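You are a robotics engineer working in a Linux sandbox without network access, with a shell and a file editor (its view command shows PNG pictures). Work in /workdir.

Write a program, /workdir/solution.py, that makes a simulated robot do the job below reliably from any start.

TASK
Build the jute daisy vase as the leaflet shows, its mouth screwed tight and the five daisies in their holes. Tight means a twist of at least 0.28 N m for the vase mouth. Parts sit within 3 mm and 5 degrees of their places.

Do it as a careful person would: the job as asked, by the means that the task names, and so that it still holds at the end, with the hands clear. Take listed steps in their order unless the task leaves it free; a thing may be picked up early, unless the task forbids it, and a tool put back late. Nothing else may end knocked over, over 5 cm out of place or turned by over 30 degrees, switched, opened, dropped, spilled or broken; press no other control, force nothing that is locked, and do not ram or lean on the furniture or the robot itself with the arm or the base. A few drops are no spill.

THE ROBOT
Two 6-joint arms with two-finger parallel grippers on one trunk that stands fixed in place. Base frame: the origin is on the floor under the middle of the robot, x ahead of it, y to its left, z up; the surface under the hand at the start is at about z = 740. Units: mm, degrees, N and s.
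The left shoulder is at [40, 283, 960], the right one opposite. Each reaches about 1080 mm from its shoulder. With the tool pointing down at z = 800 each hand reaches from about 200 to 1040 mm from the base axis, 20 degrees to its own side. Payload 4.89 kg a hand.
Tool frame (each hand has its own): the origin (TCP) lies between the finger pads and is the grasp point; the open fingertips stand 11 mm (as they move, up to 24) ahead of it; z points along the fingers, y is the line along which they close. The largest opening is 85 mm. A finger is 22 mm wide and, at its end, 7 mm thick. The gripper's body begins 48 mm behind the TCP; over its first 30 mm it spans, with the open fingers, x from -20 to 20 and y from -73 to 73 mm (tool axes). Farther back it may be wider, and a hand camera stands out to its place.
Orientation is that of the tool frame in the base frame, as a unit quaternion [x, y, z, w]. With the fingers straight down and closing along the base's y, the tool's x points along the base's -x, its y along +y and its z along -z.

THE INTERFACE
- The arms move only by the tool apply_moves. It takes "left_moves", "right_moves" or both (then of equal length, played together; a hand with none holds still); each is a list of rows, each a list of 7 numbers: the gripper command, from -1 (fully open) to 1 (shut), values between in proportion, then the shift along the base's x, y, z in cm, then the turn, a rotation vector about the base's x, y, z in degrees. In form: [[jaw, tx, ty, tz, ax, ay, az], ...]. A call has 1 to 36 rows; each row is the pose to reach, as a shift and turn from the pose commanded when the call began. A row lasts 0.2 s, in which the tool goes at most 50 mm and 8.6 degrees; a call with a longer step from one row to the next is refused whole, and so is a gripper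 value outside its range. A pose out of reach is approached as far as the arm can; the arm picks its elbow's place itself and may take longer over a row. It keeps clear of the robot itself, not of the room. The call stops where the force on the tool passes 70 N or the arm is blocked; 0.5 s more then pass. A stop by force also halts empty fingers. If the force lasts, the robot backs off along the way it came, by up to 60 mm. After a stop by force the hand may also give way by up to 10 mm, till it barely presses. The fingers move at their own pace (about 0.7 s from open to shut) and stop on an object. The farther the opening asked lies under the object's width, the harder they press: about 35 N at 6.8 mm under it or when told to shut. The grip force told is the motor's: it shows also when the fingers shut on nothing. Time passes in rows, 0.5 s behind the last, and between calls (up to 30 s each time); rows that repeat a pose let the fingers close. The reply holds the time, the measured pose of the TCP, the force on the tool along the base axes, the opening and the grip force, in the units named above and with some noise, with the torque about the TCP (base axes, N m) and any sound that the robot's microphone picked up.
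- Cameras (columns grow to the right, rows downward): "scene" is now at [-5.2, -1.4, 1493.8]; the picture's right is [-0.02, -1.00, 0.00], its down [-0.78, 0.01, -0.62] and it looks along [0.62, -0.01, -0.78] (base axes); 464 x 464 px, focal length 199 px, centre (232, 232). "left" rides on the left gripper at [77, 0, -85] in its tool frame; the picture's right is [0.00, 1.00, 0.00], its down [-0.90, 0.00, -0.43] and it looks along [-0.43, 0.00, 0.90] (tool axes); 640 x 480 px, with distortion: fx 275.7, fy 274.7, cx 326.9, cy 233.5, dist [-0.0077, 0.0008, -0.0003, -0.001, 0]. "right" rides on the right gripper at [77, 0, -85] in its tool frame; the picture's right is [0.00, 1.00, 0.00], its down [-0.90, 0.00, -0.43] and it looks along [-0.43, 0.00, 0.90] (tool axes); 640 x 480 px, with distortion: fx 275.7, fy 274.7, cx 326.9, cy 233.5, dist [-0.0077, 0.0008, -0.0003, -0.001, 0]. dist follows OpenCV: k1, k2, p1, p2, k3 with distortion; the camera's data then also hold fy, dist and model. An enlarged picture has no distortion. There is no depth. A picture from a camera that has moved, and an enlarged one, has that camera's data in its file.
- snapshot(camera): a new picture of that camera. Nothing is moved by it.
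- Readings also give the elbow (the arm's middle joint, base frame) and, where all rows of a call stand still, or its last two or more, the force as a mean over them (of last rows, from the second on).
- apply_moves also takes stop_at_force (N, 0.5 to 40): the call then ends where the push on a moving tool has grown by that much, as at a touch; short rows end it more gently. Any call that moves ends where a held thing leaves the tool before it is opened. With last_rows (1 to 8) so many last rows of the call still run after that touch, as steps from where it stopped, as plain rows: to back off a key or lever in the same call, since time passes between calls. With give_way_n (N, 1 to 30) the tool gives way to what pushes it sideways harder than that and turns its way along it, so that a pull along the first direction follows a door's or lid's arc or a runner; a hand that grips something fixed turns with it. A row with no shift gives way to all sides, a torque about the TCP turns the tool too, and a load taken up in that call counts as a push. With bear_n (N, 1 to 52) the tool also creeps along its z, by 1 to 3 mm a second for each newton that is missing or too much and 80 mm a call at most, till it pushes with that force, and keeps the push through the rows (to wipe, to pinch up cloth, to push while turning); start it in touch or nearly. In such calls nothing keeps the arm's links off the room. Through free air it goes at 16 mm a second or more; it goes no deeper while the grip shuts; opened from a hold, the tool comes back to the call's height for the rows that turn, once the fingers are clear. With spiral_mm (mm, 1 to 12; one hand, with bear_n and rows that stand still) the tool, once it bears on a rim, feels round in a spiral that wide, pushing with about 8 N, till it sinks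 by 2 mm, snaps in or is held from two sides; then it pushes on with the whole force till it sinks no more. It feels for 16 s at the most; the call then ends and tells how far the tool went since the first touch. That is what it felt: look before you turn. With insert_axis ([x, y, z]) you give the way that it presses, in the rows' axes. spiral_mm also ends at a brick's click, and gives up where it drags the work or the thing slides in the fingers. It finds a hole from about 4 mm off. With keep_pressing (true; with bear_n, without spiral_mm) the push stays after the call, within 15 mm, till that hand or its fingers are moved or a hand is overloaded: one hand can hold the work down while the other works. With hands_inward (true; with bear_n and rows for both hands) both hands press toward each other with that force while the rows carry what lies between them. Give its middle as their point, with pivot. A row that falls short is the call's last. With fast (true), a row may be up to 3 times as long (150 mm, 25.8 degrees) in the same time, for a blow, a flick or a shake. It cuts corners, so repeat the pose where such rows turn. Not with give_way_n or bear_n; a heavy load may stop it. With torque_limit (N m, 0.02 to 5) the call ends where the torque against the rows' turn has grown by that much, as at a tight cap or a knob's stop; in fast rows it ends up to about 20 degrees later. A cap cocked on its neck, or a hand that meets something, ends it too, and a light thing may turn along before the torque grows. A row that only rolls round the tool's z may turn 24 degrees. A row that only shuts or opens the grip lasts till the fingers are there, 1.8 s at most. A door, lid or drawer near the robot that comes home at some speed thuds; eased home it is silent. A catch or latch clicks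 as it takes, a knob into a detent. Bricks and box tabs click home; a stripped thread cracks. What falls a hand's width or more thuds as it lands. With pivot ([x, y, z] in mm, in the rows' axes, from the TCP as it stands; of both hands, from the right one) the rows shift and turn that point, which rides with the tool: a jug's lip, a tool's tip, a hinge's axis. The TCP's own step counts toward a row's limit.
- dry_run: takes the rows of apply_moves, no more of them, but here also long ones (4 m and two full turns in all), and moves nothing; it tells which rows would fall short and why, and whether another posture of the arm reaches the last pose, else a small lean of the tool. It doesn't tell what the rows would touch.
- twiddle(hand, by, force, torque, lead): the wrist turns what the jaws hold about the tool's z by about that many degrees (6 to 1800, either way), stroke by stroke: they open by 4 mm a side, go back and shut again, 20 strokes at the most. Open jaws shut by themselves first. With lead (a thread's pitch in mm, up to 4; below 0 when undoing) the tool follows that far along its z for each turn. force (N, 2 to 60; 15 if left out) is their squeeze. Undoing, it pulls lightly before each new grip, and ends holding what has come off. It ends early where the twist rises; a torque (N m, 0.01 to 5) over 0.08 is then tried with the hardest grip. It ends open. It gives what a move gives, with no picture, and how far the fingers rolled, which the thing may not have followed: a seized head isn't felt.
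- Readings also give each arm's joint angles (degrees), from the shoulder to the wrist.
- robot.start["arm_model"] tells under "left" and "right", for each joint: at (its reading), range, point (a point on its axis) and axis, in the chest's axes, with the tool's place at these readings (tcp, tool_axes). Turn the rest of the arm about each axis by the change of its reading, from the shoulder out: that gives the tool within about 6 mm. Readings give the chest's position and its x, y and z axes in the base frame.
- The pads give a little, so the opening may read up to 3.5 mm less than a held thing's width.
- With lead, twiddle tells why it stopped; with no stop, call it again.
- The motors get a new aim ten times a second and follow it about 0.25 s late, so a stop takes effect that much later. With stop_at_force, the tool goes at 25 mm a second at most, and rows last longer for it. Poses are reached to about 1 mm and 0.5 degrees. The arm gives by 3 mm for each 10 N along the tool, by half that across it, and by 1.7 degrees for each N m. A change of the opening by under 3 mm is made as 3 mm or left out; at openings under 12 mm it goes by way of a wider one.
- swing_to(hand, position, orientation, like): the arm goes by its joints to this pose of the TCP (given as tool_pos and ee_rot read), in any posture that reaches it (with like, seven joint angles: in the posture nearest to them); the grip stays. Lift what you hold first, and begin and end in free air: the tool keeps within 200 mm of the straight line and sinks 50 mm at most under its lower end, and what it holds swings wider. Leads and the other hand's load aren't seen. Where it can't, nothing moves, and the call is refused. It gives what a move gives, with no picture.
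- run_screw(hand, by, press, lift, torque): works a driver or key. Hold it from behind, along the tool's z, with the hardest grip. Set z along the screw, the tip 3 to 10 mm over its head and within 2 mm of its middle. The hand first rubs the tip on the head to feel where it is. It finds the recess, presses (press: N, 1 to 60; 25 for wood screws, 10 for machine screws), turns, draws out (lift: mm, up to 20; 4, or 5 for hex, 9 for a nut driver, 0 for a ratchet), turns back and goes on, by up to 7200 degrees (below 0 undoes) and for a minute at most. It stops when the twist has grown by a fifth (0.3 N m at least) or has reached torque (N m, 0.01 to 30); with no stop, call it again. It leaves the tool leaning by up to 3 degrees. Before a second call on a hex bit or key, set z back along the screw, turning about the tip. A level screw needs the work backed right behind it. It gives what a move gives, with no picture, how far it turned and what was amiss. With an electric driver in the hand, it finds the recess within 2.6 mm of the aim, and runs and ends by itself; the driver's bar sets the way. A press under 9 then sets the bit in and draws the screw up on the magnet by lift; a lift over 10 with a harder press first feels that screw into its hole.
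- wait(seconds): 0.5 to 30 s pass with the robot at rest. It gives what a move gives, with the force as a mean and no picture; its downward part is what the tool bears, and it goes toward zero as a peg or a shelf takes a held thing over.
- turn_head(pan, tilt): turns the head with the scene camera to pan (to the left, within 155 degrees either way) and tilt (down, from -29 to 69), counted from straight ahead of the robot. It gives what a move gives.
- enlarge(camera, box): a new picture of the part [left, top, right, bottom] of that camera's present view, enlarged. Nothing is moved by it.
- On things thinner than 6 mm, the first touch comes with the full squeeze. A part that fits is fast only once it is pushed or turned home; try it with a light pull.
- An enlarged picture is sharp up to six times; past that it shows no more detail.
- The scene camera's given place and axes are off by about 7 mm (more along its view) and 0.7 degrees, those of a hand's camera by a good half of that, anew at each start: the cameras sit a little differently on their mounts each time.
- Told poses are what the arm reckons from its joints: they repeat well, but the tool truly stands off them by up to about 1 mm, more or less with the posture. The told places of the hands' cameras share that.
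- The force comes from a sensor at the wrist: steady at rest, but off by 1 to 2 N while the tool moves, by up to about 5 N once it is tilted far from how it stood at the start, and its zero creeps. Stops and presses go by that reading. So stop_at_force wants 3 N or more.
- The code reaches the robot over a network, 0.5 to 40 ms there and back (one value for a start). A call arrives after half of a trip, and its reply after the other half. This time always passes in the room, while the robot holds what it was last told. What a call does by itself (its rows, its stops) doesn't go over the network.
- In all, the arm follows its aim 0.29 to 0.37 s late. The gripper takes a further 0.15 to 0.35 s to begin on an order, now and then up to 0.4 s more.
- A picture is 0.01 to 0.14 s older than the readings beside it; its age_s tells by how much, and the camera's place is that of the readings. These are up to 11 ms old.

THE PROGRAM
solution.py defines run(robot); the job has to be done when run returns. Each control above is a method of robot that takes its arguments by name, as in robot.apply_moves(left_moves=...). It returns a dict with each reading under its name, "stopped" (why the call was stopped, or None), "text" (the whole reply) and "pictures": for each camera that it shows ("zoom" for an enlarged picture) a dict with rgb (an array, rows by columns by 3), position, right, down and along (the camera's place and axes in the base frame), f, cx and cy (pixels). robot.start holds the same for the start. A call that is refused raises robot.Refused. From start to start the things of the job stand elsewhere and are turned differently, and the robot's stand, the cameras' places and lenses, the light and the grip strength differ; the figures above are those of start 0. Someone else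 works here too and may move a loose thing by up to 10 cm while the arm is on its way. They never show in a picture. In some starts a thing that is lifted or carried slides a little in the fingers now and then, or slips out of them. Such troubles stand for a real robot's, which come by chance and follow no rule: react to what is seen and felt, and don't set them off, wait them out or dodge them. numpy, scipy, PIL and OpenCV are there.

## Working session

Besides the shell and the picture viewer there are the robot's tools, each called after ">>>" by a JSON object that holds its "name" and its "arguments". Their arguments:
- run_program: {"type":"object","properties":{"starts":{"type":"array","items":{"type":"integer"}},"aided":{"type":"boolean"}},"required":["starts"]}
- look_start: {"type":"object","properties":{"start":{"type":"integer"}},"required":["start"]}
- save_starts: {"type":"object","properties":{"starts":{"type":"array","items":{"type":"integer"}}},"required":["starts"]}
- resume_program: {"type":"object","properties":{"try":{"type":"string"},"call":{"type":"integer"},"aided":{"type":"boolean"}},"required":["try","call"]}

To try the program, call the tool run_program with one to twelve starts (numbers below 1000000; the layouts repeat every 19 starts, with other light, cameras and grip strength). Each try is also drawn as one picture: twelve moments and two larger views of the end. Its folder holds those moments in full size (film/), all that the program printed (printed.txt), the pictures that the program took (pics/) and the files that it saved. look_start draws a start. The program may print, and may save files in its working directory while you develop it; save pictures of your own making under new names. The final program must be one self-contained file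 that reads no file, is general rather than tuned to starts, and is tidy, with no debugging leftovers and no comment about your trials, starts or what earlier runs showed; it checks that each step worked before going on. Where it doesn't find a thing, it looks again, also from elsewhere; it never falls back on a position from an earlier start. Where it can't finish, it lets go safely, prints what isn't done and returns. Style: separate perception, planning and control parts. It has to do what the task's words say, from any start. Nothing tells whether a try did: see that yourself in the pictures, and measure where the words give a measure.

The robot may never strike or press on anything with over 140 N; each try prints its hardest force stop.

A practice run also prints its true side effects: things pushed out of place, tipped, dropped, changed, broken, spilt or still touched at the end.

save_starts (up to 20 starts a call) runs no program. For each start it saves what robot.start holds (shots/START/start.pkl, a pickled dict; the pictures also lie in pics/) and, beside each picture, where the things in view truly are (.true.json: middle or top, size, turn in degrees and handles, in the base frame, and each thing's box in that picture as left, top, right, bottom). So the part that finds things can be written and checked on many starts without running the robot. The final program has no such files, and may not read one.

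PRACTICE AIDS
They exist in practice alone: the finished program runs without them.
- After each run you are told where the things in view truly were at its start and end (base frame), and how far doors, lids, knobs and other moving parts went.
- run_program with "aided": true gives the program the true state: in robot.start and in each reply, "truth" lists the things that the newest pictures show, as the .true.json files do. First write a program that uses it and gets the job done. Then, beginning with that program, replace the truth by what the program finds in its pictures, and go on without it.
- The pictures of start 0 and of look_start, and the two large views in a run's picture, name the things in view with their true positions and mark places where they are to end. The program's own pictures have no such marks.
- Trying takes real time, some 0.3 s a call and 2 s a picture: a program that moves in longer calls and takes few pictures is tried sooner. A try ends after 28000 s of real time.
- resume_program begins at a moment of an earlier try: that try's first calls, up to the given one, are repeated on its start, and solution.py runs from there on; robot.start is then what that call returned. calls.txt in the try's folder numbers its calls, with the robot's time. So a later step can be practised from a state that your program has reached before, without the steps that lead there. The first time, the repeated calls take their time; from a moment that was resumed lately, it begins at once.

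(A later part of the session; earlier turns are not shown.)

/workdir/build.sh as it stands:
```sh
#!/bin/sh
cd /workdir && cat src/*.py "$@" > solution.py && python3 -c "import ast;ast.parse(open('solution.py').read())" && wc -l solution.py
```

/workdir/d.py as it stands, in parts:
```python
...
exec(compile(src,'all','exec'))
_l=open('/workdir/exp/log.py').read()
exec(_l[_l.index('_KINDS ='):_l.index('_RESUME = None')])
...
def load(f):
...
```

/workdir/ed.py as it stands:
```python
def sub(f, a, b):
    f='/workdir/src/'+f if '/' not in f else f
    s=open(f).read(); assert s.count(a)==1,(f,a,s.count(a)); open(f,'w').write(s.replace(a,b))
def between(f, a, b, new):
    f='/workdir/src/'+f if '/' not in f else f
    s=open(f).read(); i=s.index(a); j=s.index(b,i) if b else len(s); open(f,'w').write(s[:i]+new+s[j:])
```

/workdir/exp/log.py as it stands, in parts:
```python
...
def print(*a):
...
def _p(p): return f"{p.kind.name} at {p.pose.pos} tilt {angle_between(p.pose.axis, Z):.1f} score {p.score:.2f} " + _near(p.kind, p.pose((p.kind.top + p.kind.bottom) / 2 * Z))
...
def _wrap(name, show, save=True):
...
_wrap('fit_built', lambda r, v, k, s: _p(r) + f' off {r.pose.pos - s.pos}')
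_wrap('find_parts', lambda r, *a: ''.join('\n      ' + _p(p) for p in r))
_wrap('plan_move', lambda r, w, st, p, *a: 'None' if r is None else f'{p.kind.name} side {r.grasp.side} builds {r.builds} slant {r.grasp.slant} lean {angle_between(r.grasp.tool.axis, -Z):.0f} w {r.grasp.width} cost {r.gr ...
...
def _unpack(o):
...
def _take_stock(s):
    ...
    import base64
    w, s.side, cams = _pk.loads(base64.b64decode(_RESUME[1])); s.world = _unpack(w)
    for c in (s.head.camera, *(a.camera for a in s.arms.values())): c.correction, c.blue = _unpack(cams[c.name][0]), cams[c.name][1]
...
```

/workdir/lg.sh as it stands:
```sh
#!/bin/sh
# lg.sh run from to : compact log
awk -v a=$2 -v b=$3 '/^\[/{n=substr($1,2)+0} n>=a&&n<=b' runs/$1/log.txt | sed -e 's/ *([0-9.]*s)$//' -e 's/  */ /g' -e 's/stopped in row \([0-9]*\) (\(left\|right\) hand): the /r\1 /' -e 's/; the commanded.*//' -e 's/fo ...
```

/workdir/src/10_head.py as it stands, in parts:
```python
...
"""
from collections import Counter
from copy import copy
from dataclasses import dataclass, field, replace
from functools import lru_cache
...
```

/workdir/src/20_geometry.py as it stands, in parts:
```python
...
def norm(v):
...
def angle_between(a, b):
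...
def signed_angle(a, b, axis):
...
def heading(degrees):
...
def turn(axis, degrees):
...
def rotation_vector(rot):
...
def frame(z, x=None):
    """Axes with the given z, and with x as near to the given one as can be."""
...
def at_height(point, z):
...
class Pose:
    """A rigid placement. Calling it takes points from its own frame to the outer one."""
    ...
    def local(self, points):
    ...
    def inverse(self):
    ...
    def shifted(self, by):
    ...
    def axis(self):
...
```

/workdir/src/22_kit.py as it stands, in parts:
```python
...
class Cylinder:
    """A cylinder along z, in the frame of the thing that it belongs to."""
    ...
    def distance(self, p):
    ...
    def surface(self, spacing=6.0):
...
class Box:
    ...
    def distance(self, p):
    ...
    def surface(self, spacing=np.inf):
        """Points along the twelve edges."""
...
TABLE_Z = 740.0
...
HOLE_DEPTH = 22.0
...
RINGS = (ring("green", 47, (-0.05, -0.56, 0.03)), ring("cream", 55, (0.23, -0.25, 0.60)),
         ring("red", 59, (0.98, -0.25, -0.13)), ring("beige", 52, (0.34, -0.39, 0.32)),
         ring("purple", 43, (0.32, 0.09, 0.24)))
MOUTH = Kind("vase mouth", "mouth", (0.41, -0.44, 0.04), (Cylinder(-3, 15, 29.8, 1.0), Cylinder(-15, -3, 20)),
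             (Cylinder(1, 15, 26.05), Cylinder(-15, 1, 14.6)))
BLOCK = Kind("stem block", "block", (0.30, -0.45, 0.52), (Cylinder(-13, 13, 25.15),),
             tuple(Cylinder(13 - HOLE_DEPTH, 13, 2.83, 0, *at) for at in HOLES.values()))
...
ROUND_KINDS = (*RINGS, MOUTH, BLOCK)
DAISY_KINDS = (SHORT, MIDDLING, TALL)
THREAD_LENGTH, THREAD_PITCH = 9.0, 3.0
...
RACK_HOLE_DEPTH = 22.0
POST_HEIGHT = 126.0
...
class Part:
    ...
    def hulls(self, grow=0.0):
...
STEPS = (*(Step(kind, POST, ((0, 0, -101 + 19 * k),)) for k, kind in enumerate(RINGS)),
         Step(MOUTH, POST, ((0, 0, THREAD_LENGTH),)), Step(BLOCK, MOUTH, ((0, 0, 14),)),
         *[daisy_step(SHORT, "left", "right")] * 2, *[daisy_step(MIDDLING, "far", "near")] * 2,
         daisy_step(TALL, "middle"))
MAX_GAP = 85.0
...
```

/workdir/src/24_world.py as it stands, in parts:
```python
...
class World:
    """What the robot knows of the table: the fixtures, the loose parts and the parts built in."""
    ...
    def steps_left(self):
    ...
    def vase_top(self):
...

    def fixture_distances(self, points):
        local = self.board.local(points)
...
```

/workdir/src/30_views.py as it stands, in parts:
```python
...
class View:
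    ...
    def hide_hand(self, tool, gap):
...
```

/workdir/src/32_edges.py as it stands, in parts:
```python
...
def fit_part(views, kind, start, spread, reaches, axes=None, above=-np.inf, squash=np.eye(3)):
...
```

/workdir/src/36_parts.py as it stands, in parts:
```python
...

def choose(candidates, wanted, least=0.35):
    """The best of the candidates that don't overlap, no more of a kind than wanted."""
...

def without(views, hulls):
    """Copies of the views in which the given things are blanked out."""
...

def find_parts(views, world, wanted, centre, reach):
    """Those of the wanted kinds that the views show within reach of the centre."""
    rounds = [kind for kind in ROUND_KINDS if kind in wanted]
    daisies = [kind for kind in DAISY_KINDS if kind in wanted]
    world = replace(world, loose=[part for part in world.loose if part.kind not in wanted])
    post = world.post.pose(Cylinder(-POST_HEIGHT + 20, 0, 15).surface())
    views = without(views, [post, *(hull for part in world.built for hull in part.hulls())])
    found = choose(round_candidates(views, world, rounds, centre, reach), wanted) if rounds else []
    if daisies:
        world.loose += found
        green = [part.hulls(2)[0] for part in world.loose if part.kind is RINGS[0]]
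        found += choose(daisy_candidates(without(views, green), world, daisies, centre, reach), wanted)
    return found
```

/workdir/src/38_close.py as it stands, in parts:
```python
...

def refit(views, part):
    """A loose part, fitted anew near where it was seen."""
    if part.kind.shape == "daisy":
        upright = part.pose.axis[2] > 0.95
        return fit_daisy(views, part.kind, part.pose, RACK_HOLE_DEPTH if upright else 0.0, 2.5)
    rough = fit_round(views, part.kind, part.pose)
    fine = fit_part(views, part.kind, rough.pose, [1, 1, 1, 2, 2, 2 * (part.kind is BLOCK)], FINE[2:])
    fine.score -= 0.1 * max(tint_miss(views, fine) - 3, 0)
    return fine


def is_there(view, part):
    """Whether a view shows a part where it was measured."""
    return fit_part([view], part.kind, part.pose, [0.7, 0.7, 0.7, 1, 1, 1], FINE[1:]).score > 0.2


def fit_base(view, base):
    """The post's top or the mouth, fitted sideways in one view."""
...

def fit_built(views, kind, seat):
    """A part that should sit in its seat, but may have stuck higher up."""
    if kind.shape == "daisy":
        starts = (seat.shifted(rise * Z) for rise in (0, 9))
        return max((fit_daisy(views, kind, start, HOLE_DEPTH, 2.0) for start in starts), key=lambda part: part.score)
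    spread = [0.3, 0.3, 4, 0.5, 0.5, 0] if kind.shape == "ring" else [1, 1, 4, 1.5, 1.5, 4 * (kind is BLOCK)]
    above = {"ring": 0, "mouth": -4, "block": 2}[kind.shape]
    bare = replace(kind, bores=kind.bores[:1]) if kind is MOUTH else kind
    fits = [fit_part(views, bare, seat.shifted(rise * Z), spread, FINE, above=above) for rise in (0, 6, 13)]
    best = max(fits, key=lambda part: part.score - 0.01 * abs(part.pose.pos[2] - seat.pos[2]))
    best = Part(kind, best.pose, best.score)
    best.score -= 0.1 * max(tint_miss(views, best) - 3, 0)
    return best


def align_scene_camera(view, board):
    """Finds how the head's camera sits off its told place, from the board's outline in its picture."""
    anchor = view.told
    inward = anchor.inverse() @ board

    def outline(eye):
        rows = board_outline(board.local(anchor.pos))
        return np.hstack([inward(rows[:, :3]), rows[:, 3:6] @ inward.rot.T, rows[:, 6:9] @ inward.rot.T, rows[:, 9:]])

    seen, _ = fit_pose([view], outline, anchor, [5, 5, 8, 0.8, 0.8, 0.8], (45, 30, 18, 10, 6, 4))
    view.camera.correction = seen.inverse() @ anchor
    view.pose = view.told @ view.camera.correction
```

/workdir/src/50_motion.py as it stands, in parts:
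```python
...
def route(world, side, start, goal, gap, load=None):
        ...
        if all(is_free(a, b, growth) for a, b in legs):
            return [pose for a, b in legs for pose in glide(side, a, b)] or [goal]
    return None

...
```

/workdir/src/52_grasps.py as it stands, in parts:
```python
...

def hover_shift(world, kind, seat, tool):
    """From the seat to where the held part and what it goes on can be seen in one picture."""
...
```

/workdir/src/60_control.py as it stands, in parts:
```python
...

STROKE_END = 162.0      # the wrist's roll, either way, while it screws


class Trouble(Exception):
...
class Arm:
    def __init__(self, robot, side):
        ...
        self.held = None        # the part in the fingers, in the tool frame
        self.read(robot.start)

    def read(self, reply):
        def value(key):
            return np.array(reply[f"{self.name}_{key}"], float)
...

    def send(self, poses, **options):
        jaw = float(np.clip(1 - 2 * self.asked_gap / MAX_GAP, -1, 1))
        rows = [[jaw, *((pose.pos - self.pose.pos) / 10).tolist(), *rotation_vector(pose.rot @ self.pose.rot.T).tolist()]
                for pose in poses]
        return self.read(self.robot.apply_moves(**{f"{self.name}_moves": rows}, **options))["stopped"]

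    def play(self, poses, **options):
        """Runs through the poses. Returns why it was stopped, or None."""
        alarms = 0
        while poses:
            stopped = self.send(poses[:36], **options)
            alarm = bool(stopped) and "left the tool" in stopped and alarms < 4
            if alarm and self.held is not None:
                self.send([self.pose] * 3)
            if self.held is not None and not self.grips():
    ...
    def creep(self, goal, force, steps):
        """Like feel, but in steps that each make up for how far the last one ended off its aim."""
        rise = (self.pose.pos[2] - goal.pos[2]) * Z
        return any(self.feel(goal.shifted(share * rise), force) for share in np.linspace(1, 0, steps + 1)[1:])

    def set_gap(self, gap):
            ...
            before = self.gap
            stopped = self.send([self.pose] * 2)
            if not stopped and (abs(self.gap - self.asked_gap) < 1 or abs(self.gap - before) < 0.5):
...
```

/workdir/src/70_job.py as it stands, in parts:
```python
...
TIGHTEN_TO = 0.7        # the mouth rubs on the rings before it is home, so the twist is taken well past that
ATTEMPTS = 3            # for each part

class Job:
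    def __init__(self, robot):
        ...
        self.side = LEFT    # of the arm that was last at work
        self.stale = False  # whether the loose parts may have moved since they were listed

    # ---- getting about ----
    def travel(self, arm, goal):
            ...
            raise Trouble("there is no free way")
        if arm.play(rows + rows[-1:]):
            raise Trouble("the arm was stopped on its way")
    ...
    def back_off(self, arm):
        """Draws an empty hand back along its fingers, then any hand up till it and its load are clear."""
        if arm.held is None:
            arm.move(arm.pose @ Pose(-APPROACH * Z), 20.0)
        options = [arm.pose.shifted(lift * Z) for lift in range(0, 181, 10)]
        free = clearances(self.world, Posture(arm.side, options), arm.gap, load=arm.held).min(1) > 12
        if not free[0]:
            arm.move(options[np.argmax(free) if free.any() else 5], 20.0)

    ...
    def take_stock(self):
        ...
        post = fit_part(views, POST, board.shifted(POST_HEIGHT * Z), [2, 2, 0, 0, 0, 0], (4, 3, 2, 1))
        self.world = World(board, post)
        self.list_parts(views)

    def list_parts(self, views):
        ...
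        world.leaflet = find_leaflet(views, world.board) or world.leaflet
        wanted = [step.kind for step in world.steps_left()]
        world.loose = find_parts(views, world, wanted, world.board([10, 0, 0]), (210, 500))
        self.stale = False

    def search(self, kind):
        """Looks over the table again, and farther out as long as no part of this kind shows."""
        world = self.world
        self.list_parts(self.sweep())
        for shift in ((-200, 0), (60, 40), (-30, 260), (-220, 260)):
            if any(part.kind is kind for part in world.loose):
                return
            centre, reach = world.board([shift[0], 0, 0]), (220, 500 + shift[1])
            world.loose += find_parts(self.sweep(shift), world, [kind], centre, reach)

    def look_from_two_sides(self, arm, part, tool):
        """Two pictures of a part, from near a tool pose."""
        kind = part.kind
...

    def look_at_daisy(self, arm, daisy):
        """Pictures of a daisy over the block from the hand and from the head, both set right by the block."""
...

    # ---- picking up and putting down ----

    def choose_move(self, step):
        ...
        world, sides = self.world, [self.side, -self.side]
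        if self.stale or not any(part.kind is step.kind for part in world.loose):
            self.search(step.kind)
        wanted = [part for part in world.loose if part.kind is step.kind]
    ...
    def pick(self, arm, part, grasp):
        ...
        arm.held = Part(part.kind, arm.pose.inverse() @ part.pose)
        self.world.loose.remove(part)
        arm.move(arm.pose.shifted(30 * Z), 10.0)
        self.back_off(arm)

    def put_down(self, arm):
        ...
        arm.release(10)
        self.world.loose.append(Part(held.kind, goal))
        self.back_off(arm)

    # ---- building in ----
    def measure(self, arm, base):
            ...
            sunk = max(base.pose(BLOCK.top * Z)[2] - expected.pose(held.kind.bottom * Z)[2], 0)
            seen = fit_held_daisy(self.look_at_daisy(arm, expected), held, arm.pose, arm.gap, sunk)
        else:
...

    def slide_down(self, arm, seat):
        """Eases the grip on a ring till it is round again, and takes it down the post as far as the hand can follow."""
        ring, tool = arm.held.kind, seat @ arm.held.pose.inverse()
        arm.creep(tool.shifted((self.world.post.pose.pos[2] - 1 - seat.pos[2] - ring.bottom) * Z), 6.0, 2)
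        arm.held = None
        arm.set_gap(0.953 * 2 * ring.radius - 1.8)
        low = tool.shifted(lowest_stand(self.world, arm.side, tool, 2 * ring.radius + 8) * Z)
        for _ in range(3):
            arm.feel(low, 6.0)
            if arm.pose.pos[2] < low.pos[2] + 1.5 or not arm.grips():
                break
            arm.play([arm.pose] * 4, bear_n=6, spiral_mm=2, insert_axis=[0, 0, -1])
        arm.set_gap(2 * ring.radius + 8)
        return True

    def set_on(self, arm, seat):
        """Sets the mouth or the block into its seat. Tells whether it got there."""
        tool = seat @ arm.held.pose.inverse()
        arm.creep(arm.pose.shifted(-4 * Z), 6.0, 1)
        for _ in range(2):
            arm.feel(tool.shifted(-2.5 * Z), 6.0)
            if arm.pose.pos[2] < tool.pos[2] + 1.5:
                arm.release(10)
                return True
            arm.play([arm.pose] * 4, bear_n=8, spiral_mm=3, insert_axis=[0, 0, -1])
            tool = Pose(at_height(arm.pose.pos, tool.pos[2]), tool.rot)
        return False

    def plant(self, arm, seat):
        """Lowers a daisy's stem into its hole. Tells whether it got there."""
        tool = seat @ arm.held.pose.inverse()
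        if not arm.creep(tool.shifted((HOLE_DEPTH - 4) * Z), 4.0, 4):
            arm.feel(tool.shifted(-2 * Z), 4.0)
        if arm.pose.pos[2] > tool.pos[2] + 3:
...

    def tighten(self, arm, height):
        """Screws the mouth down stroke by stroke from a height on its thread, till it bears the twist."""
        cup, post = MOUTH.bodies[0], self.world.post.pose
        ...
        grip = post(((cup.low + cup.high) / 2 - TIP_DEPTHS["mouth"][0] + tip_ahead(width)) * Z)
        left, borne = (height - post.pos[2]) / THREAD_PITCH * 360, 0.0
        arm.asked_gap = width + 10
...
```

```bash
cd /workdir && python3 - <<'EOF'
from ed import *
sub('50_motion.py','''            return [pose for a, b in legs for pose in glide(side, a, b)] or [goal]
''','''            return [pose for a, b in legs for pose in (*glide(side, a, b), b)] or [goal]
''')
# control
sub('60_control.py','''        self.read(robot.start)

    def read''','''        self.read(robot.start)
        self.aim = self.pose.pos    # where the tool is reckoned to have been told to go

    def read''')
between('60_control.py','    def send(self','    def play(','''    def send(self, poses, **options):
        """One call of rows. The reading scatters about the aim, so only a part of their difference is made up for."""
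        jaw = float(np.clip(1 - 2 * self.asked_gap / MAX_GAP, -1, 1))
        rows = [[jaw, *((pose.pos - self.aim) / 10).tolist(), *rotation_vector(pose.rot @ self.pose.rot.T).tolist()]
                for pose in poses]
        stopped = self.read(self.robot.apply_moves(**{f"{self.name}_moves": rows}, **options))["stopped"]
        miss = self.pose.pos - poses[-1].pos
        self.aim = self.pose.pos - (0 if stopped or norm(miss) > 2 else 0.65 * miss)
        return stopped

    def still(self, count):
        return [Pose(self.aim, self.pose.rot)] * count

''')
sub('60_control.py','self.send([self.pose] * 3)','self.send(self.still(3))')
sub('60_control.py','stopped = self.send([self.pose] * 2)','stopped = self.send(self.still(2))')
sub('60_control.py','''        """Like feel, but in steps that each make up for how far the last one ended off its aim."""
        rise = (self.pose.pos[2] - goal.pos[2]) * Z
        return any(self.feel(goal.shifted(share * rise), force) for share in np.linspace(1, 0, steps + 1)[1:])
''','''        """Like feel, but straight down onto the goal, and in steps."""
        rise = (self.pose.pos[2] - goal.pos[2]) * Z
        return any(self.feel(goal.shifted(share * rise), force) for share in np.linspace(1, 0, steps + 1)[1:])

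    def feel_round(self, force, width):
        """Presses the held part down lightly and moves it in a spiral till it finds its way in."""
        self.play(self.still(4), bear_n=force, spiral_mm=width, insert_axis=[0, 0, -1])
''')
# job
sub('70_job.py','if arm.play(rows + rows[-1:]):','if arm.play(rows):')
between('70_job.py','    def search(self','    def look_from_two_sides','''    def search(self, kind):
        """Looks over the table again, and farther out as long as no part of this kind shows."""
        world = self.world
        self.list_parts(self.sweep())
        for shift in ((-200, 0), (60, 40), (-30, 260), (-220, 260)):
            missing = Counter(step.kind for step in world.steps_left()) - Counter(part.kind for part in world.loose)
            if any(part.kind is kind for part in world.loose):
                return
            centre, reach = world.board([shift[0], 0, 0]), (220, 500 + shift[1])
            world.loose += find_parts(self.sweep(shift), world, list(missing.elements()), centre, reach)

''')
sub('70_job.py','''        wanted = [step.kind for step in world.steps_left()]
        world.loose = find_parts(views, world, wanted, world.board([10, 0, 0]), (210, 500))
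''','''        wanted = [step.kind for step in world.steps_left()]
        world.loose = find_parts(views, replace(world, loose=[]), wanted, world.board([10, 0, 0]), (210, 500))
''')
between('36_parts.py','def choose(','def without(','''def choose(candidates, wanted, known, least=0.35):
    """The best of the candidates that overlap no other part, no more of a kind than wanted."""
    wanted, chosen = list(wanted), []
    for part in sorted(candidates, key=lambda p: -p.score):
        core = part.pose([0 * Z, 0.6 * part.kind.bottom * Z])
        apart = all(other.distance(core).min() > 1.5 for other in known + chosen)
        if part.score > least and part.kind in wanted and apart:
            wanted.remove(part.kind)
            chosen.append(part)
    return chosen


''')
between('36_parts.py','def find_parts(',None,'''def find_parts(views, world, wanted, centre, reach):
    """Those of the wanted kinds that the views show within reach of the centre, beside the parts that are known."""
    rounds = [kind for kind in ROUND_KINDS if kind in wanted]
    daisies = [kind for kind in DAISY_KINDS if kind in wanted]
    post = world.post.pose(Cylinder(-POST_HEIGHT + 20, 0, 15).surface())
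    views = without(views, [post, *(hull for part in world.built for hull in part.hulls())])
    found = choose(round_candidates(views, world, rounds, centre, reach), wanted, world.loose) if rounds else []
    if daisies:
        world = replace(world, loose=world.loose + found)
        green = [part.hulls(2)[0] for part in world.loose if part.kind is RINGS[0]]
        found += choose(daisy_candidates(without(views, green), world, daisies, centre, reach), wanted, [])
    return found


''')
between('70_job.py','    def slide_down(','    def plant(','''    def slide_down(self, arm, seat):
        """Takes a ring down the post as far as the hand can follow. Tells whether it went on.

        The grip flattens the ring, and the post's cone makes it round again.
        """
        ring, tool = arm.held.kind, seat @ arm.held.pose.inverse()
        entered = tool.shifted((self.world.post.pose.pos[2] - 9 - seat.pos[2] - ring.bottom) * Z)
        if arm.creep(entered, 12.0, 5):
            arm.feel_round(12, 3)
            if arm.pose.pos[2] > entered.pos[2] + 1:
                return False
        low = tool.pos[2] + lowest_stand(self.world, arm.side, tool, 2 * ring.radius + 8)
        for _ in range(4):
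            arm.feel(Pose(at_height(arm.aim + SIDEWAYS_GIVE * arm.force, low), tool.rot), 10.0)
            if arm.pose.pos[2] < low + 2:
                break
        arm.release(8)
        return True

    def set_on(self, arm, seat):
        """Sets the mouth or the block into its seat. Tells whether it got there."""
        tool = seat @ arm.held.pose.inverse()
        arm.creep(arm.pose.shifted(-4 * Z), 6.0, 1)
        for _ in range(2):
            arm.feel(tool.shifted(-2.5 * Z), 6.0)
            if arm.pose.pos[2] < tool.pos[2] + 1.5:
                arm.release(10)
                return True
            arm.feel_round(8, 3)
            tool = Pose(at_height(arm.pose.pos, tool.pos[2]), tool.rot)
        return False

''')
sub('60_control.py',"STROKE_END = 162.0      # the wrist's roll, either way, while it screws\n","STROKE_END = 162.0      # the wrist's roll, either way, while it screws\nSIDEWAYS_GIVE = 0.15    # mm that the arm gives for each newton\n")
EOF
```

```text
(no output)
```

```bash
cd /workdir && for r in 024_start2 024_start7; do ./lg.sh $r 30 150 150 | grep -B1 -A3 'stop:' | grep -v 'fit_\|STEP\|^--' | head -40; done
```

```text
[85 143] feel False left [0.11 0.46 -0.29] F [-0.5 0.5 0.3] gap 50.8 sq 23.6
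[89 148] stop: r4 force
[89 148] feel True left [0.81 0.56 61.41] F [0.1 -0.6 1.8] gap 58.9 sq 20.4
[90 161] stop: stopped in row 4 (left hand): it sank and bears again, or is held from two sides
[90 161] >> the left tool went since the first touch: [-1.5, 0.2, -8.0]
[91 162] stop: r3 force
[91 162] feel True left [-0.59 1.26 51.71] F [-0.2 0.6 0.4] gap 58.3 sq 20.3
[92 167] stop: stopped in row 4 (left hand): it sank and bears again, or is held from two sides
[92 167] >> the left tool went since the first touch: [1.5, -0.1, -9.8]
[93 168] stop: r3 force
[93 168] feel True left [2.31 0.46 40.51] F [-0.7 -0.4 0.4] gap 58.3 sq 19.4
[94 174] stop: stopped in row 4 (left hand): it sank and bears again, or is held from two sides
[94 174] >> the left tool went since the first touch: [0.4, 0.2, -40.2]
[114 202] feel False left [-0. 0.76 -0.54] F [0. 0.4 0.8] gap 44.0 sq 20.0
[116 206] stop: r11 force
[116 206] feel True left [-0.3 -0.44 10.06] F [0.1 0.4 2.6] gap 48.4 sq 0.1
[136 232] feel False left [-0.62 -0.31 0.01] F [0.1 0.1 1.2] gap 36.3 sq 14.0
[138 235] stop: r3 force
[138 235] feel True left [-1.22 -0.21 31.11] F [-0.1 0.8 0.2] gap 42.8 sq 15.4
[139 243] stop: stopped in row 4 (left hand): it sank and bears again, or is held from two sides
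[139 243] >> the left tool went since the first touch: [0.4, -0.3, -5.1]
[140 244] stop: r3 force
[140 244] feel True left [-0.02 -0.71 18.91] F [-0.3 0.3 0.7] gap 43.1 sq 20.3
[141 250] stop: stopped in row 4 (left hand): it sank and bears again, or is held from two sides
[141 250] >> the left tool went since the first touch: [0.3, 0.1, -11.6]
[142 252] stop: r2 force
[142 252] feel True left [1.08 -0.31 4.01] F [0.4 0.5 0.9] gap 43.1 sq 21.0
[143 269] >> the left tool went since the first touch: [0.2, 0.4, -2.4]
[39 79] feel False left [-0.91 0.88 -0.07] F [0.2 0.1 0.8] gap 40.9 sq 11.9
[42 83] stop: r6 force
[42 83] feel True left [-0.31 0.08 56.13] F [0.5 -0.4 -0.1] gap 45.8 sq 7.2
[43 106] >> the right tool went since the first touch: [0.3, -0.3, -5.7]
[44 108] feel False left [0.69 -0.52 -1.67] F [0.2 0.2 0.3] gap 45.5 sq 6.2
[87 171] feel False left [0.13 -0.36 -0.29] F [0.2 1.1 -0.8] gap 52.1 sq 15.5
[90 175] stop: r4 force
[90 175] feel True left [0.33 0.24 62.31] F [0. 0.7 -0.5] gap 58.4 sq 9.2
[91 180] stop: stopped in row 4 (left hand): it sank and bears again, or is held from two sides
[91 180] >> the left tool went since the first touch: [-0.3, 0.1, -5.1]
[92 180] stop: r3 force
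[92 180] feel True left [-0.37 0.54 54.61] F [-0.1 1.3 -0.2] gap 58.4 sq 9.3
[93 190] stop: stopped in row 4 (left hand): it sank and bears again, or is held from two sides
[93 190] >> the left tool went since the first touch: [-0.8, 0.6, -57.0]
[94 190] feel False left [-0.17 0.04 -1.49] F [-0.4 0.9 -0.7] gap 58.1 sq 8.7
[114 216] feel False left [0.47 -0.41 -0.35] F [0.5 0.5 -0.3] gap 45.8 sq 11.6
[116 220] stop: r4 force
[116 220] feel True left [0.07 -0.51 43.35] F [0.2 0.4 -1.2] gap 48.3 sq 2.9
[117 221] stop: r4 held thing left the tool
[117 221] >> the left tool went since the first touch: [0.1, -0.3, 0.0]
[118 228] stop: stopped in row 4 (left hand): it sank and bears again, or is held from two sides
[118 228] >> the left tool went since the first touch: [-0.1, 0.9, -5.2]
[119 229] stop: r3 force
[119 229] feel True left [-0.33 -0.41 36.45] F [-0.5 -0.1 -1.3] gap 47.6 sq 0.4
[139 254] feel False left [-0.07 0.21 0.05] F [0.8 -0.2 -0.6] gap 37.1 sq 10.3
[141 257] stop: r4 force
[141 257] feel True left [0.13 0.11 25.95] F [1.1 0.6 -1.8] gap 41.6 sq 4.6
[142 265] stop: stopped in row 4 (left hand): it sank and bears again, or is held from two sides
[142 265] >> the left tool went since the first touch: [1.0, -1.8, -25.2]
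[143 266] feel False left [0.53 -0.39 -1.05] F [1.2 -1.2 -1.] gap 41.6 sq 7.4
```

```bash
cd /workdir && python3 - <<'EOF'
from ed import *
sub('60_control.py',"SIDEWAYS_GIVE = 0.15    # mm that the arm gives for each newton\n","")
between('70_job.py','        if arm.creep(entered, 12.0, 5):','    def set_on(','''        if arm.creep(entered, 15.0, 5):
            arm.feel_round(12, 3)
            if arm.pose.pos[2] > entered.pos[2] + 1:
                return False
        low = tool.pos[2] + lowest_stand(self.world, arm.side, tool, 2 * ring.radius + 8)
        for _ in range(3):
            arm.feel(Pose(at_height(arm.aim, low), tool.rot), 20.0)
            if arm.pose.pos[2] < low + 4:
                break
            arm.feel_round(12, 2)
        arm.release(8)
        return True

''')
between('70_job.py','    def look_at_daisy(','    # ---- picking up','''    def look_at_vase(self, arm, part):
        """Pictures of a part on or over the vase, from the hand and from the head.

        Once the block is in, both are set right by it.
        """
        blocks = [other for other in self.world.built if other.kind is BLOCK]
        points = np.vstack([hull for other in (part, *blocks) for hull in other.hulls(10 if blocks else 20)])
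        views = [arm.look(points), self.head.look(points)]
        views[1].hide_hand(arm.pose, arm.gap)
        views = without(views, [hull for other in self.world.built if other.kind.shape == "daisy" for hull in other.hulls(1)])
        for block, (view, bare) in product(blocks, zip(views, without(views, part.hulls(1.5)))):
            view.pose = view.pose.shifted(-block_offset(bare, block))
        return views

''')
sub('70_job.py','self.look_at_daisy(arm, expected)','self.look_at_vase(arm, expected)')
EOF
sed -n '/def confirm/,$p' src/70_job.py | head -5
```

```text
    def confirm(self, arm, step, views=None):
        """Looks whether the step's part sits in its seat, and if so counts it as built in."""
        world, kind = self.world, step.kind
        seat = free_seat(world, step, arm.side).shifted(-THREAD_LENGTH * (kind is MOUTH) * Z)
        if kind.shape == "daisy":
```

```bash
cd /workdir && cat > t.py <<'EOF'
from d import *
for f in sorted(glob.glob('runs/02[45]*/d*_refit*')):
    a,r,t=load(f)
    if r.kind.shape!='ring': continue
    out=[]
    for k in RINGS:
        if abs(k.radius-r.kind.radius)<4.1:
            p=refit(a[0],Part(k,a[1].pose)); out.append(f'{k.name[:5]} {p.score:.2f} t{tint_miss(a[0],p):.1f}')
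    print(f[5:28],r.kind.name,out)
EOF
OMP_NUM_THREADS=1 python3 t.py
```

```text
024_start0/d026_refit2. green ring ['green 0.87 t1.0', 'cream 0.11 t6.5', 'beige 0.25 t6.0', 'purpl -0.23 t10.2']
024_start14/d026_refit2 green ring ['green 0.82 t1.1', 'cream 0.06 t7.0', 'beige 0.18 t6.4', 'purpl -0.28 t10.6']
024_start14/d053_refit7 cream ring ['green 0.17 t5.9', 'cream 0.88 t0.4', 'red r 0.32 t6.2', 'beige 0.53 t2.9']
024_start14/d128_refit1 cream ring ['green 0.32 t5.1', 'cream 0.64 t2.6', 'red r 0.16 t5.4', 'beige 0.83 t0.5']
024_start14/d195_refit2 cream ring ['green 0.18 t5.1', 'cream 0.65 t2.7', 'red r 0.24 t5.4', 'beige 0.85 t0.6']
024_start14/d218_refit2 red ring ['cream -0.40 t11.2', 'red r 0.83 t0.6', 'beige -0.02 t8.2']
024_start2/d027_refit2. green ring ['green 0.84 t0.3', 'cream 0.18 t6.4', 'beige 0.25 t5.7', 'purpl -0.19 t10.3']
024_start2/d050_refit7. cream ring ['green 0.12 t6.2', 'cream 0.78 t0.4', 'red r 0.24 t6.3', 'beige 0.44 t3.0']
024_start2/d072_refit12 red ring ['cream -0.47 t12.2', 'red r 0.84 t0.4', 'beige -0.14 t9.1']
024_start2/d101_refit17 beige ring ['green 0.29 t5.5', 'cream 0.63 t2.7', 'red r 0.24 t5.4', 'beige 0.85 t0.4']
024_start2/d123_refit22 purple ring ['green -0.12 t10.6', 'purpl 0.82 t0.7']
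024_start7/d026_refit2. green ring ['green 0.87 t1.2', 'cream 0.09 t6.9', 'beige 0.21 t6.4', 'purpl -0.24 t10.8']
024_start7/d052_refit7. cream ring ['green 0.09 t6.4', 'cream 0.79 t1.3', 'red r 0.23 t6.5', 'beige 0.39 t3.8']
024_start7/d074_refit12 red ring ['cream -0.48 t12.3', 'red r 0.89 t0.6', 'beige -0.14 t9.1']
024_start7/d101_refit17 beige ring ['green 0.29 t5.5', 'cream 0.63 t2.7', 'red r 0.27 t5.2', 'beige 0.82 t0.4']
024_start7/d126_refit22 purple ring ['green -0.17 t11.0', 'purpl 0.89 t0.9']
025_start1/d030_refit1. green ring ['green 0.84 t0.9', 'cream 0.17 t6.1', 'beige 0.28 t5.7', 'purpl -0.18 t10.1']
025_start1/d069_refit6. cream ring ['green 0.14 t6.1', 'cream 0.78 t0.6', 'red r 0.27 t6.4', 'beige 0.42 t3.3']
025_start1/d108_refit11 red ring ['cream -0.40 t11.2', 'red r 0.76 t1.1', 'beige -0.08 t8.4']
025_start1/d147_refit16 beige ring ['green 0.30 t5.3', 'cream 0.58 t1.9', 'red r 0.25 t5.6', 'beige 0.79 t0.9']
025_start1/d186_refit21 purple ring ['green -0.19 t10.7', 'purpl 0.75 t0.8']
```

```bash
cd /workdir && python3 - <<'EOF'
from ed import *
between('38_close.py','def refit(','def is_there','''def refit(views, part):
    """A loose part, fitted anew near where it was seen. A ring may prove to be another one."""
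    if part.kind.shape == "daisy":
        upright = part.pose.axis[2] > 0.95
        return fit_daisy(views, part.kind, part.pose, RACK_HOLE_DEPTH if upright else 0.0, 2.5)
    kinds = RINGS if part.kind in RINGS else [part.kind]
    return max((fit_closely(views, kind, part.pose) for kind in kinds), key=lambda seen: seen.score)


def fit_closely(views, kind, start):
    rough = fit_round(views, kind, start)
    fine = fit_part(views, kind, rough.pose, [1, 1, 1, 2, 2, 2 * (kind is BLOCK)], FINE[2:])
    fine.score -= 0.1 * max(tint_miss(views, fine) - 3, 0)
    return fine


''')
between('38_close.py','def fit_built(','def align_scene_camera','''def fit_built(views, kind, seat):
    """A part that should sit in its seat, but may have stuck higher up."""
    if kind.shape == "daisy":
        starts = (seat.shifted(rise * Z) for rise in (0, 9))
        return max((fit_daisy(views, kind, start, HOLE_DEPTH, 2.0) for start in starts), key=lambda part: part.score)
    spread = [0.3, 0.3, 4, 0.5, 0.5, 0] if kind.shape == "ring" else [1, 1, 4, 1.5, 1.5, 4 * (kind is BLOCK)]
    above = {"ring": 0, "mouth": -4, "block": 2}[kind.shape]
    bare = replace(kind, bores=kind.bores[:1]) if kind is MOUTH else kind
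    start = spun_onto_holes(views, seat) if kind is BLOCK else seat
    fits = [fit_part(views, bare, start.shifted(rise * Z), spread, FINE, above=above) for rise in (0, 5, 9, 14)]
    best = max(fits, key=lambda part: part.score - 0.005 * abs(part.pose.pos[2] - seat.pos[2]))
    best = Part(kind, best.pose, best.score)
    best.score -= 0.1 * max(tint_miss(views, best) - 3, 0)
    return best


def sits_in(seen, seat, above=0.0):
    """Whether a part was seen in its seat, or at most so far above it."""
    off, kind = seat.local(seen.pose.pos), seen.kind
    spin = (signed_angle(seat.rot[:, 0], seen.pose.rot[:, 0], Z) + 45) % 90 - 45
    play = 5.0 if kind.soft else 3.0
    return (seen.score > 0.4 and -play < off[2] < above + play and norm(off[:2]) < play + 1
            and angle_between(seen.pose.axis, Z) < 2 * play and (kind is not BLOCK or abs(spin) < 3.5))


def fit_caught(views, kind, top):
    """A round part that has got caught on the top of the vase, level or cocked."""
    leans = [np.eye(3)] + [turn(heading(yaw), 14) for yaw in range(0, 360, 90)]
    starts = [Pose(top + (rise - kind.bottom) * Z, lean) for rise in (-12, -6, 0) for lean in leans]
    return max((fit_closely(views, kind, start) for start in starts), key=lambda seen: seen.score)


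''')
sub('52_grasps.py','''def hover_shift(''','''def final_seat(world, step, side):
    """Where this step's part sits in the end; the mouth is first set on its thread."""
    return free_seat(world, step, side).shifted(-THREAD_LENGTH * (step.kind is MOUTH) * Z)


def hover_shift(''')
between('70_job.py','    def confirm(',None,'''    def see_seated(self, views, kind, seat):
        if kind.shape == "ring":
            post = Cylinder(kind.top + 9, self.world.post.pose.pos[2] - seat.pos[2], 14.5)
            views = without(views, [seat(post.surface())])
        return fit_built(views, kind, seat)

    def count_in(self, seen, seat):
        rot = seen.pose.rot if seen.kind.shape == "daisy" else frame(Z, seen.pose.rot[:, 0])
        self.world.built.append(Part(seen.kind, Pose(at_height(seen.pose.pos, seat.pos[2]), rot)))
        self.astray = False

    def finish(self, arm, step, rise=THREAD_LENGTH):
        """Screws the part down if it is the mouth, draws the hand clear, and checks that the part sits right."""
        seat = final_seat(self.world, step, arm.side)
        with self.world.reserved(step.kind, seat) as part:
            if step.kind is MOUTH:
                self.tighten(arm, rise)
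            self.back_off(arm)
            seen = self.see_seated(self.look_at_vase(arm, part), step.kind, seat)
        if not sits_in(seen, seat):
            raise Trouble("it does not sit in its place")
        self.count_in(seen, seat)

    # ---- the order of the work ----

    def advance(self, step):
        """Takes one part and builds it in, or moves it to a better spot."""
        world = self.world
        part, plan = self.choose_move(step)
        arm = self.use(plan.grasp.side)
        seen = refit(self.look_from_two_sides(arm, part, plan.grasp.tool), part)
        if seen.score < SURE:
            raise Trouble("it is not where it was")
        part.pose = seen.pose
        if seen.kind is not part.kind:
            for other in world.loose:
                other.kind = part.kind if other.kind is seen.kind else other.kind
            part.kind = seen.kind
            return
        plan = plan_move(world, step if part.kind is step.kind else None, part, [arm.side], plan.grasp.tool)
        if plan is None:
            return
        self.pick(arm, part, plan.grasp)
        if plan.builds:
            self.insert(arm, step)
            self.finish(arm, step)
        else:
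            self.put_down(arm)

    def inspect(self, step):
        """Looks for a part that has got away: it may be in its seat, on its thread, or caught on the vase."""
        world, kind, arm = self.world, step.kind, self.arms[self.side]
        seat, top = final_seat(world, step, arm.side), at_height(world.post.pose.pos, world.vase_top())
        with world.reserved(kind, seat) as part:
            self.back_off(arm)
            views = self.look_from_two_sides(arm, part, Pose(seat.pos, DOWN))[:1] + self.look_at_vase(arm, part)
            seen = self.see_seated(views, kind, seat)
            on_thread = kind is MOUTH and sits_in(seen, seat, THREAD_LENGTH)
            if on_thread:
                self.travel(arm, Pose(seat.pos + 70 * Z, DOWN))
        if on_thread:
            self.finish(arm, step, seen.pose.pos[2] - seat.pos[2])
        elif sits_in(seen, seat):
            self.count_in(seen, seat)
        elif kind in ROUND_KINDS and (caught := fit_caught(views, kind, top)).score > SURE:
            world.loose.append(caught)
        else:
            self.astray = False
            return
        self.astray = self.stale = False

    def let_go(self):
        """Puts down what a hand holds and draws it clear."""
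        arm = self.arms[self.side]
        self.back_off(arm)
        if arm.held is not None:
            self.put_down(arm)

    def build(self):
        tries = Counter()
        while self.world is None or self.world.steps_left():
            step = self.world.steps_left()[0] if self.world else STEPS[0]
            tries[step.kind] += 1
            if tries[step.kind] > ATTEMPTS * STEPS.count(step):
                raise Unfinished(f"the {step.kind.name} could not be built in")
            try:
                if self.world is None:
                    self.take_stock()
                elif self.arms[self.side].held is not None:
                    self.let_go()
                elif self.astray:
                    self.inspect(step)
                else:
                    self.advance(step)
            except self.troubles as trouble:
                print(f"{step.kind.name}: {trouble}; looking again.")
                self.stale = True


def run(robot):
    job = Job(robot)
    try:
        job.build()
        print("The vase is built.")
    except Unfinished as reason:
        print(f"Not done: {reason}.")
        job.let_go()
    for arm in job.arms.values():
        job.park(arm)
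''')
EOF
```

```text
(no output)
```

```bash
cd /workdir && python3 - <<'EOF'
from ed import *
sub('10_head.py','from collections import Counter\n','from collections import Counter\nfrom contextlib import contextmanager, suppress\n')
sub('24_world.py','''    def fixture_distances(''','''    @contextmanager
    def reserved(self, kind, seat):
        """Keeps the hands clear of a seat in which a part may be."""
        part = Part(kind, seat)
        self.loose.append(part)
        try:
            yield part
        finally:
            self.loose.remove(part)

    def fixture_distances(''')
sub('70_job.py','''        self.stale = False  # whether the loose parts may have moved since they were listed
''','''        self.ready = False  # whether the fixtures are found and the cameras calibrated
        self.stale = False  # whether the loose parts may have moved since they were listed
        self.astray = False  # whether a part was taken up and has not been accounted for since
''')
sub('70_job.py','''        self.world = World(board, post)
        self.list_parts(views)
''','''        self.world, self.ready = World(board, post), True
        self.list_parts(views)
''')
sub('70_job.py','''        if arm.held is None:
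            arm.move(arm.pose @ Pose(-APPROACH * Z), 20.0)
''','''        if arm.held is None:
            back = arm.pose @ Pose(-APPROACH * Z)
            now, then = clearances(self.world, Posture(arm.side, [arm.pose, back]), arm.gap).min(1)
            if then > min(now, 0):
                arm.move(back, 20.0)
''')
sub('70_job.py','''        if self.stale or not any(part.kind is step.kind for part in world.loose):
''','''        if not any(part.kind is step.kind for part in world.loose):
''')
sub('70_job.py','''        self.world.loose.remove(part)
        arm.move(''','''        self.world.loose.remove(part)
        self.astray = True
        arm.move(''')
sub('70_job.py','''        self.world.loose.append(Part(held.kind, goal))
''','''        self.world.loose.append(Part(held.kind, goal))
        self.astray = False
''')
sub('70_job.py','''    def tighten(self, arm, height):
        """Screws the mouth down stroke by stroke from a height on its thread, till it bears the twist."""''','''    def tighten(self, arm, rise):
        """Screws the mouth down stroke by stroke from so far up its thread, till it bears the twist."""''')
sub('70_job.py','(height - post.pos[2]) / THREAD_PITCH * 360','rise / THREAD_PITCH * 360')
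between('70_job.py','''        if on_thread:
            self.finish(''',None,'''        if on_thread:
            self.finish(arm, step, seen.pose.pos[2] - seat.pos[2])
        elif sits_in(seen, seat):
            self.count_in(seen, seat)
        elif kind in ROUND_KINDS and (caught := fit_caught(views, kind, top)).score > SURE:
            world.loose.append(caught)
        else:
            return False
        return True

    def let_go(self, arm):
        self.back_off(arm)
        if arm.held is not None:
            self.put_down(arm)

    def recover(self, step):
        """After trouble: frees the hand and finds out where the parts are."""
        arm = self.arms[self.side]
        if arm.held is not None or not self.astray:
            self.let_go(arm)
        found = self.astray and self.inspect(step)
        self.astray = False
        if not found:
            self.search(step.kind)
        self.stale = False

    def build(self):
        passes = Counter()
        while not self.ready or self.world.steps_left():
            step = self.world.steps_left()[0] if self.ready else STEPS[0]
            passes[step.kind] += 1
            if passes[step.kind] > PASSES * STEPS.count(step):
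                raise Unfinished(f"the {step.kind.name} could not be built in")
            try:
                if not self.ready:
                    self.take_stock()
                elif self.stale:
                    self.recover(step)
                else:
                    self.advance(step)
            except self.troubles as trouble:
                print(f"{step.kind.name}: {trouble}; looking again.")
                self.stale = True

    def leave(self):
        """Ends with both hands empty and clear of the work."""
        arm = self.arms[self.side]
        with suppress(*self.troubles):
            if self.stale or arm.held is not None:
                self.let_go(arm)
        with suppress(*self.troubles):
            if arm.held is not None:
                arm.feel(Pose(at_height(arm.pose.pos, TABLE_Z), arm.pose.rot), 4.0)
                arm.release(10)
                self.back_off(arm)
        for arm in self.arms.values():
            with suppress(*self.troubles):
                self.park(arm)


def run(robot):
    job = Job(robot)
    try:
        job.build()
        print("The vase is built.")
    except Unfinished as reason:
        left = ", ".join(step.kind.name for step in (job.world.steps_left() if job.world else STEPS))
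        print(f"Stopped, as {reason}. Not built in: {left}.")
    job.leave()
''')
sub('70_job.py','''        """Looks for a part that has got away: it may be in its seat, on its thread, or caught on the vase."""''','''        """Looks on the vase for a part that has got away. Tells whether it is in its seat or caught above it."""''')
sub('70_job.py','ATTEMPTS = 3            # for each part','PASSES = 7              # at building a part in or at setting things right, for each part')
sub('70_job.py','''            if self.stale or arm.held is not None:
''','''            if self.world and (self.stale or arm.held is not None):
''')
s=open('exp/log.py').read()
s=s.replace("s.world = _unpack(w)","s.world = _unpack(w); s.ready = True")
s=s.replace("_wrap('find_parts'","_wrap('fit_caught', lambda r, *a: _p(r))\n_wrap('find_parts'")
open('exp/log.py','w').write(s)
EOF
./build.sh exp/log.py && python3 -c "import solution"
```

```text
2112 solution.py
```

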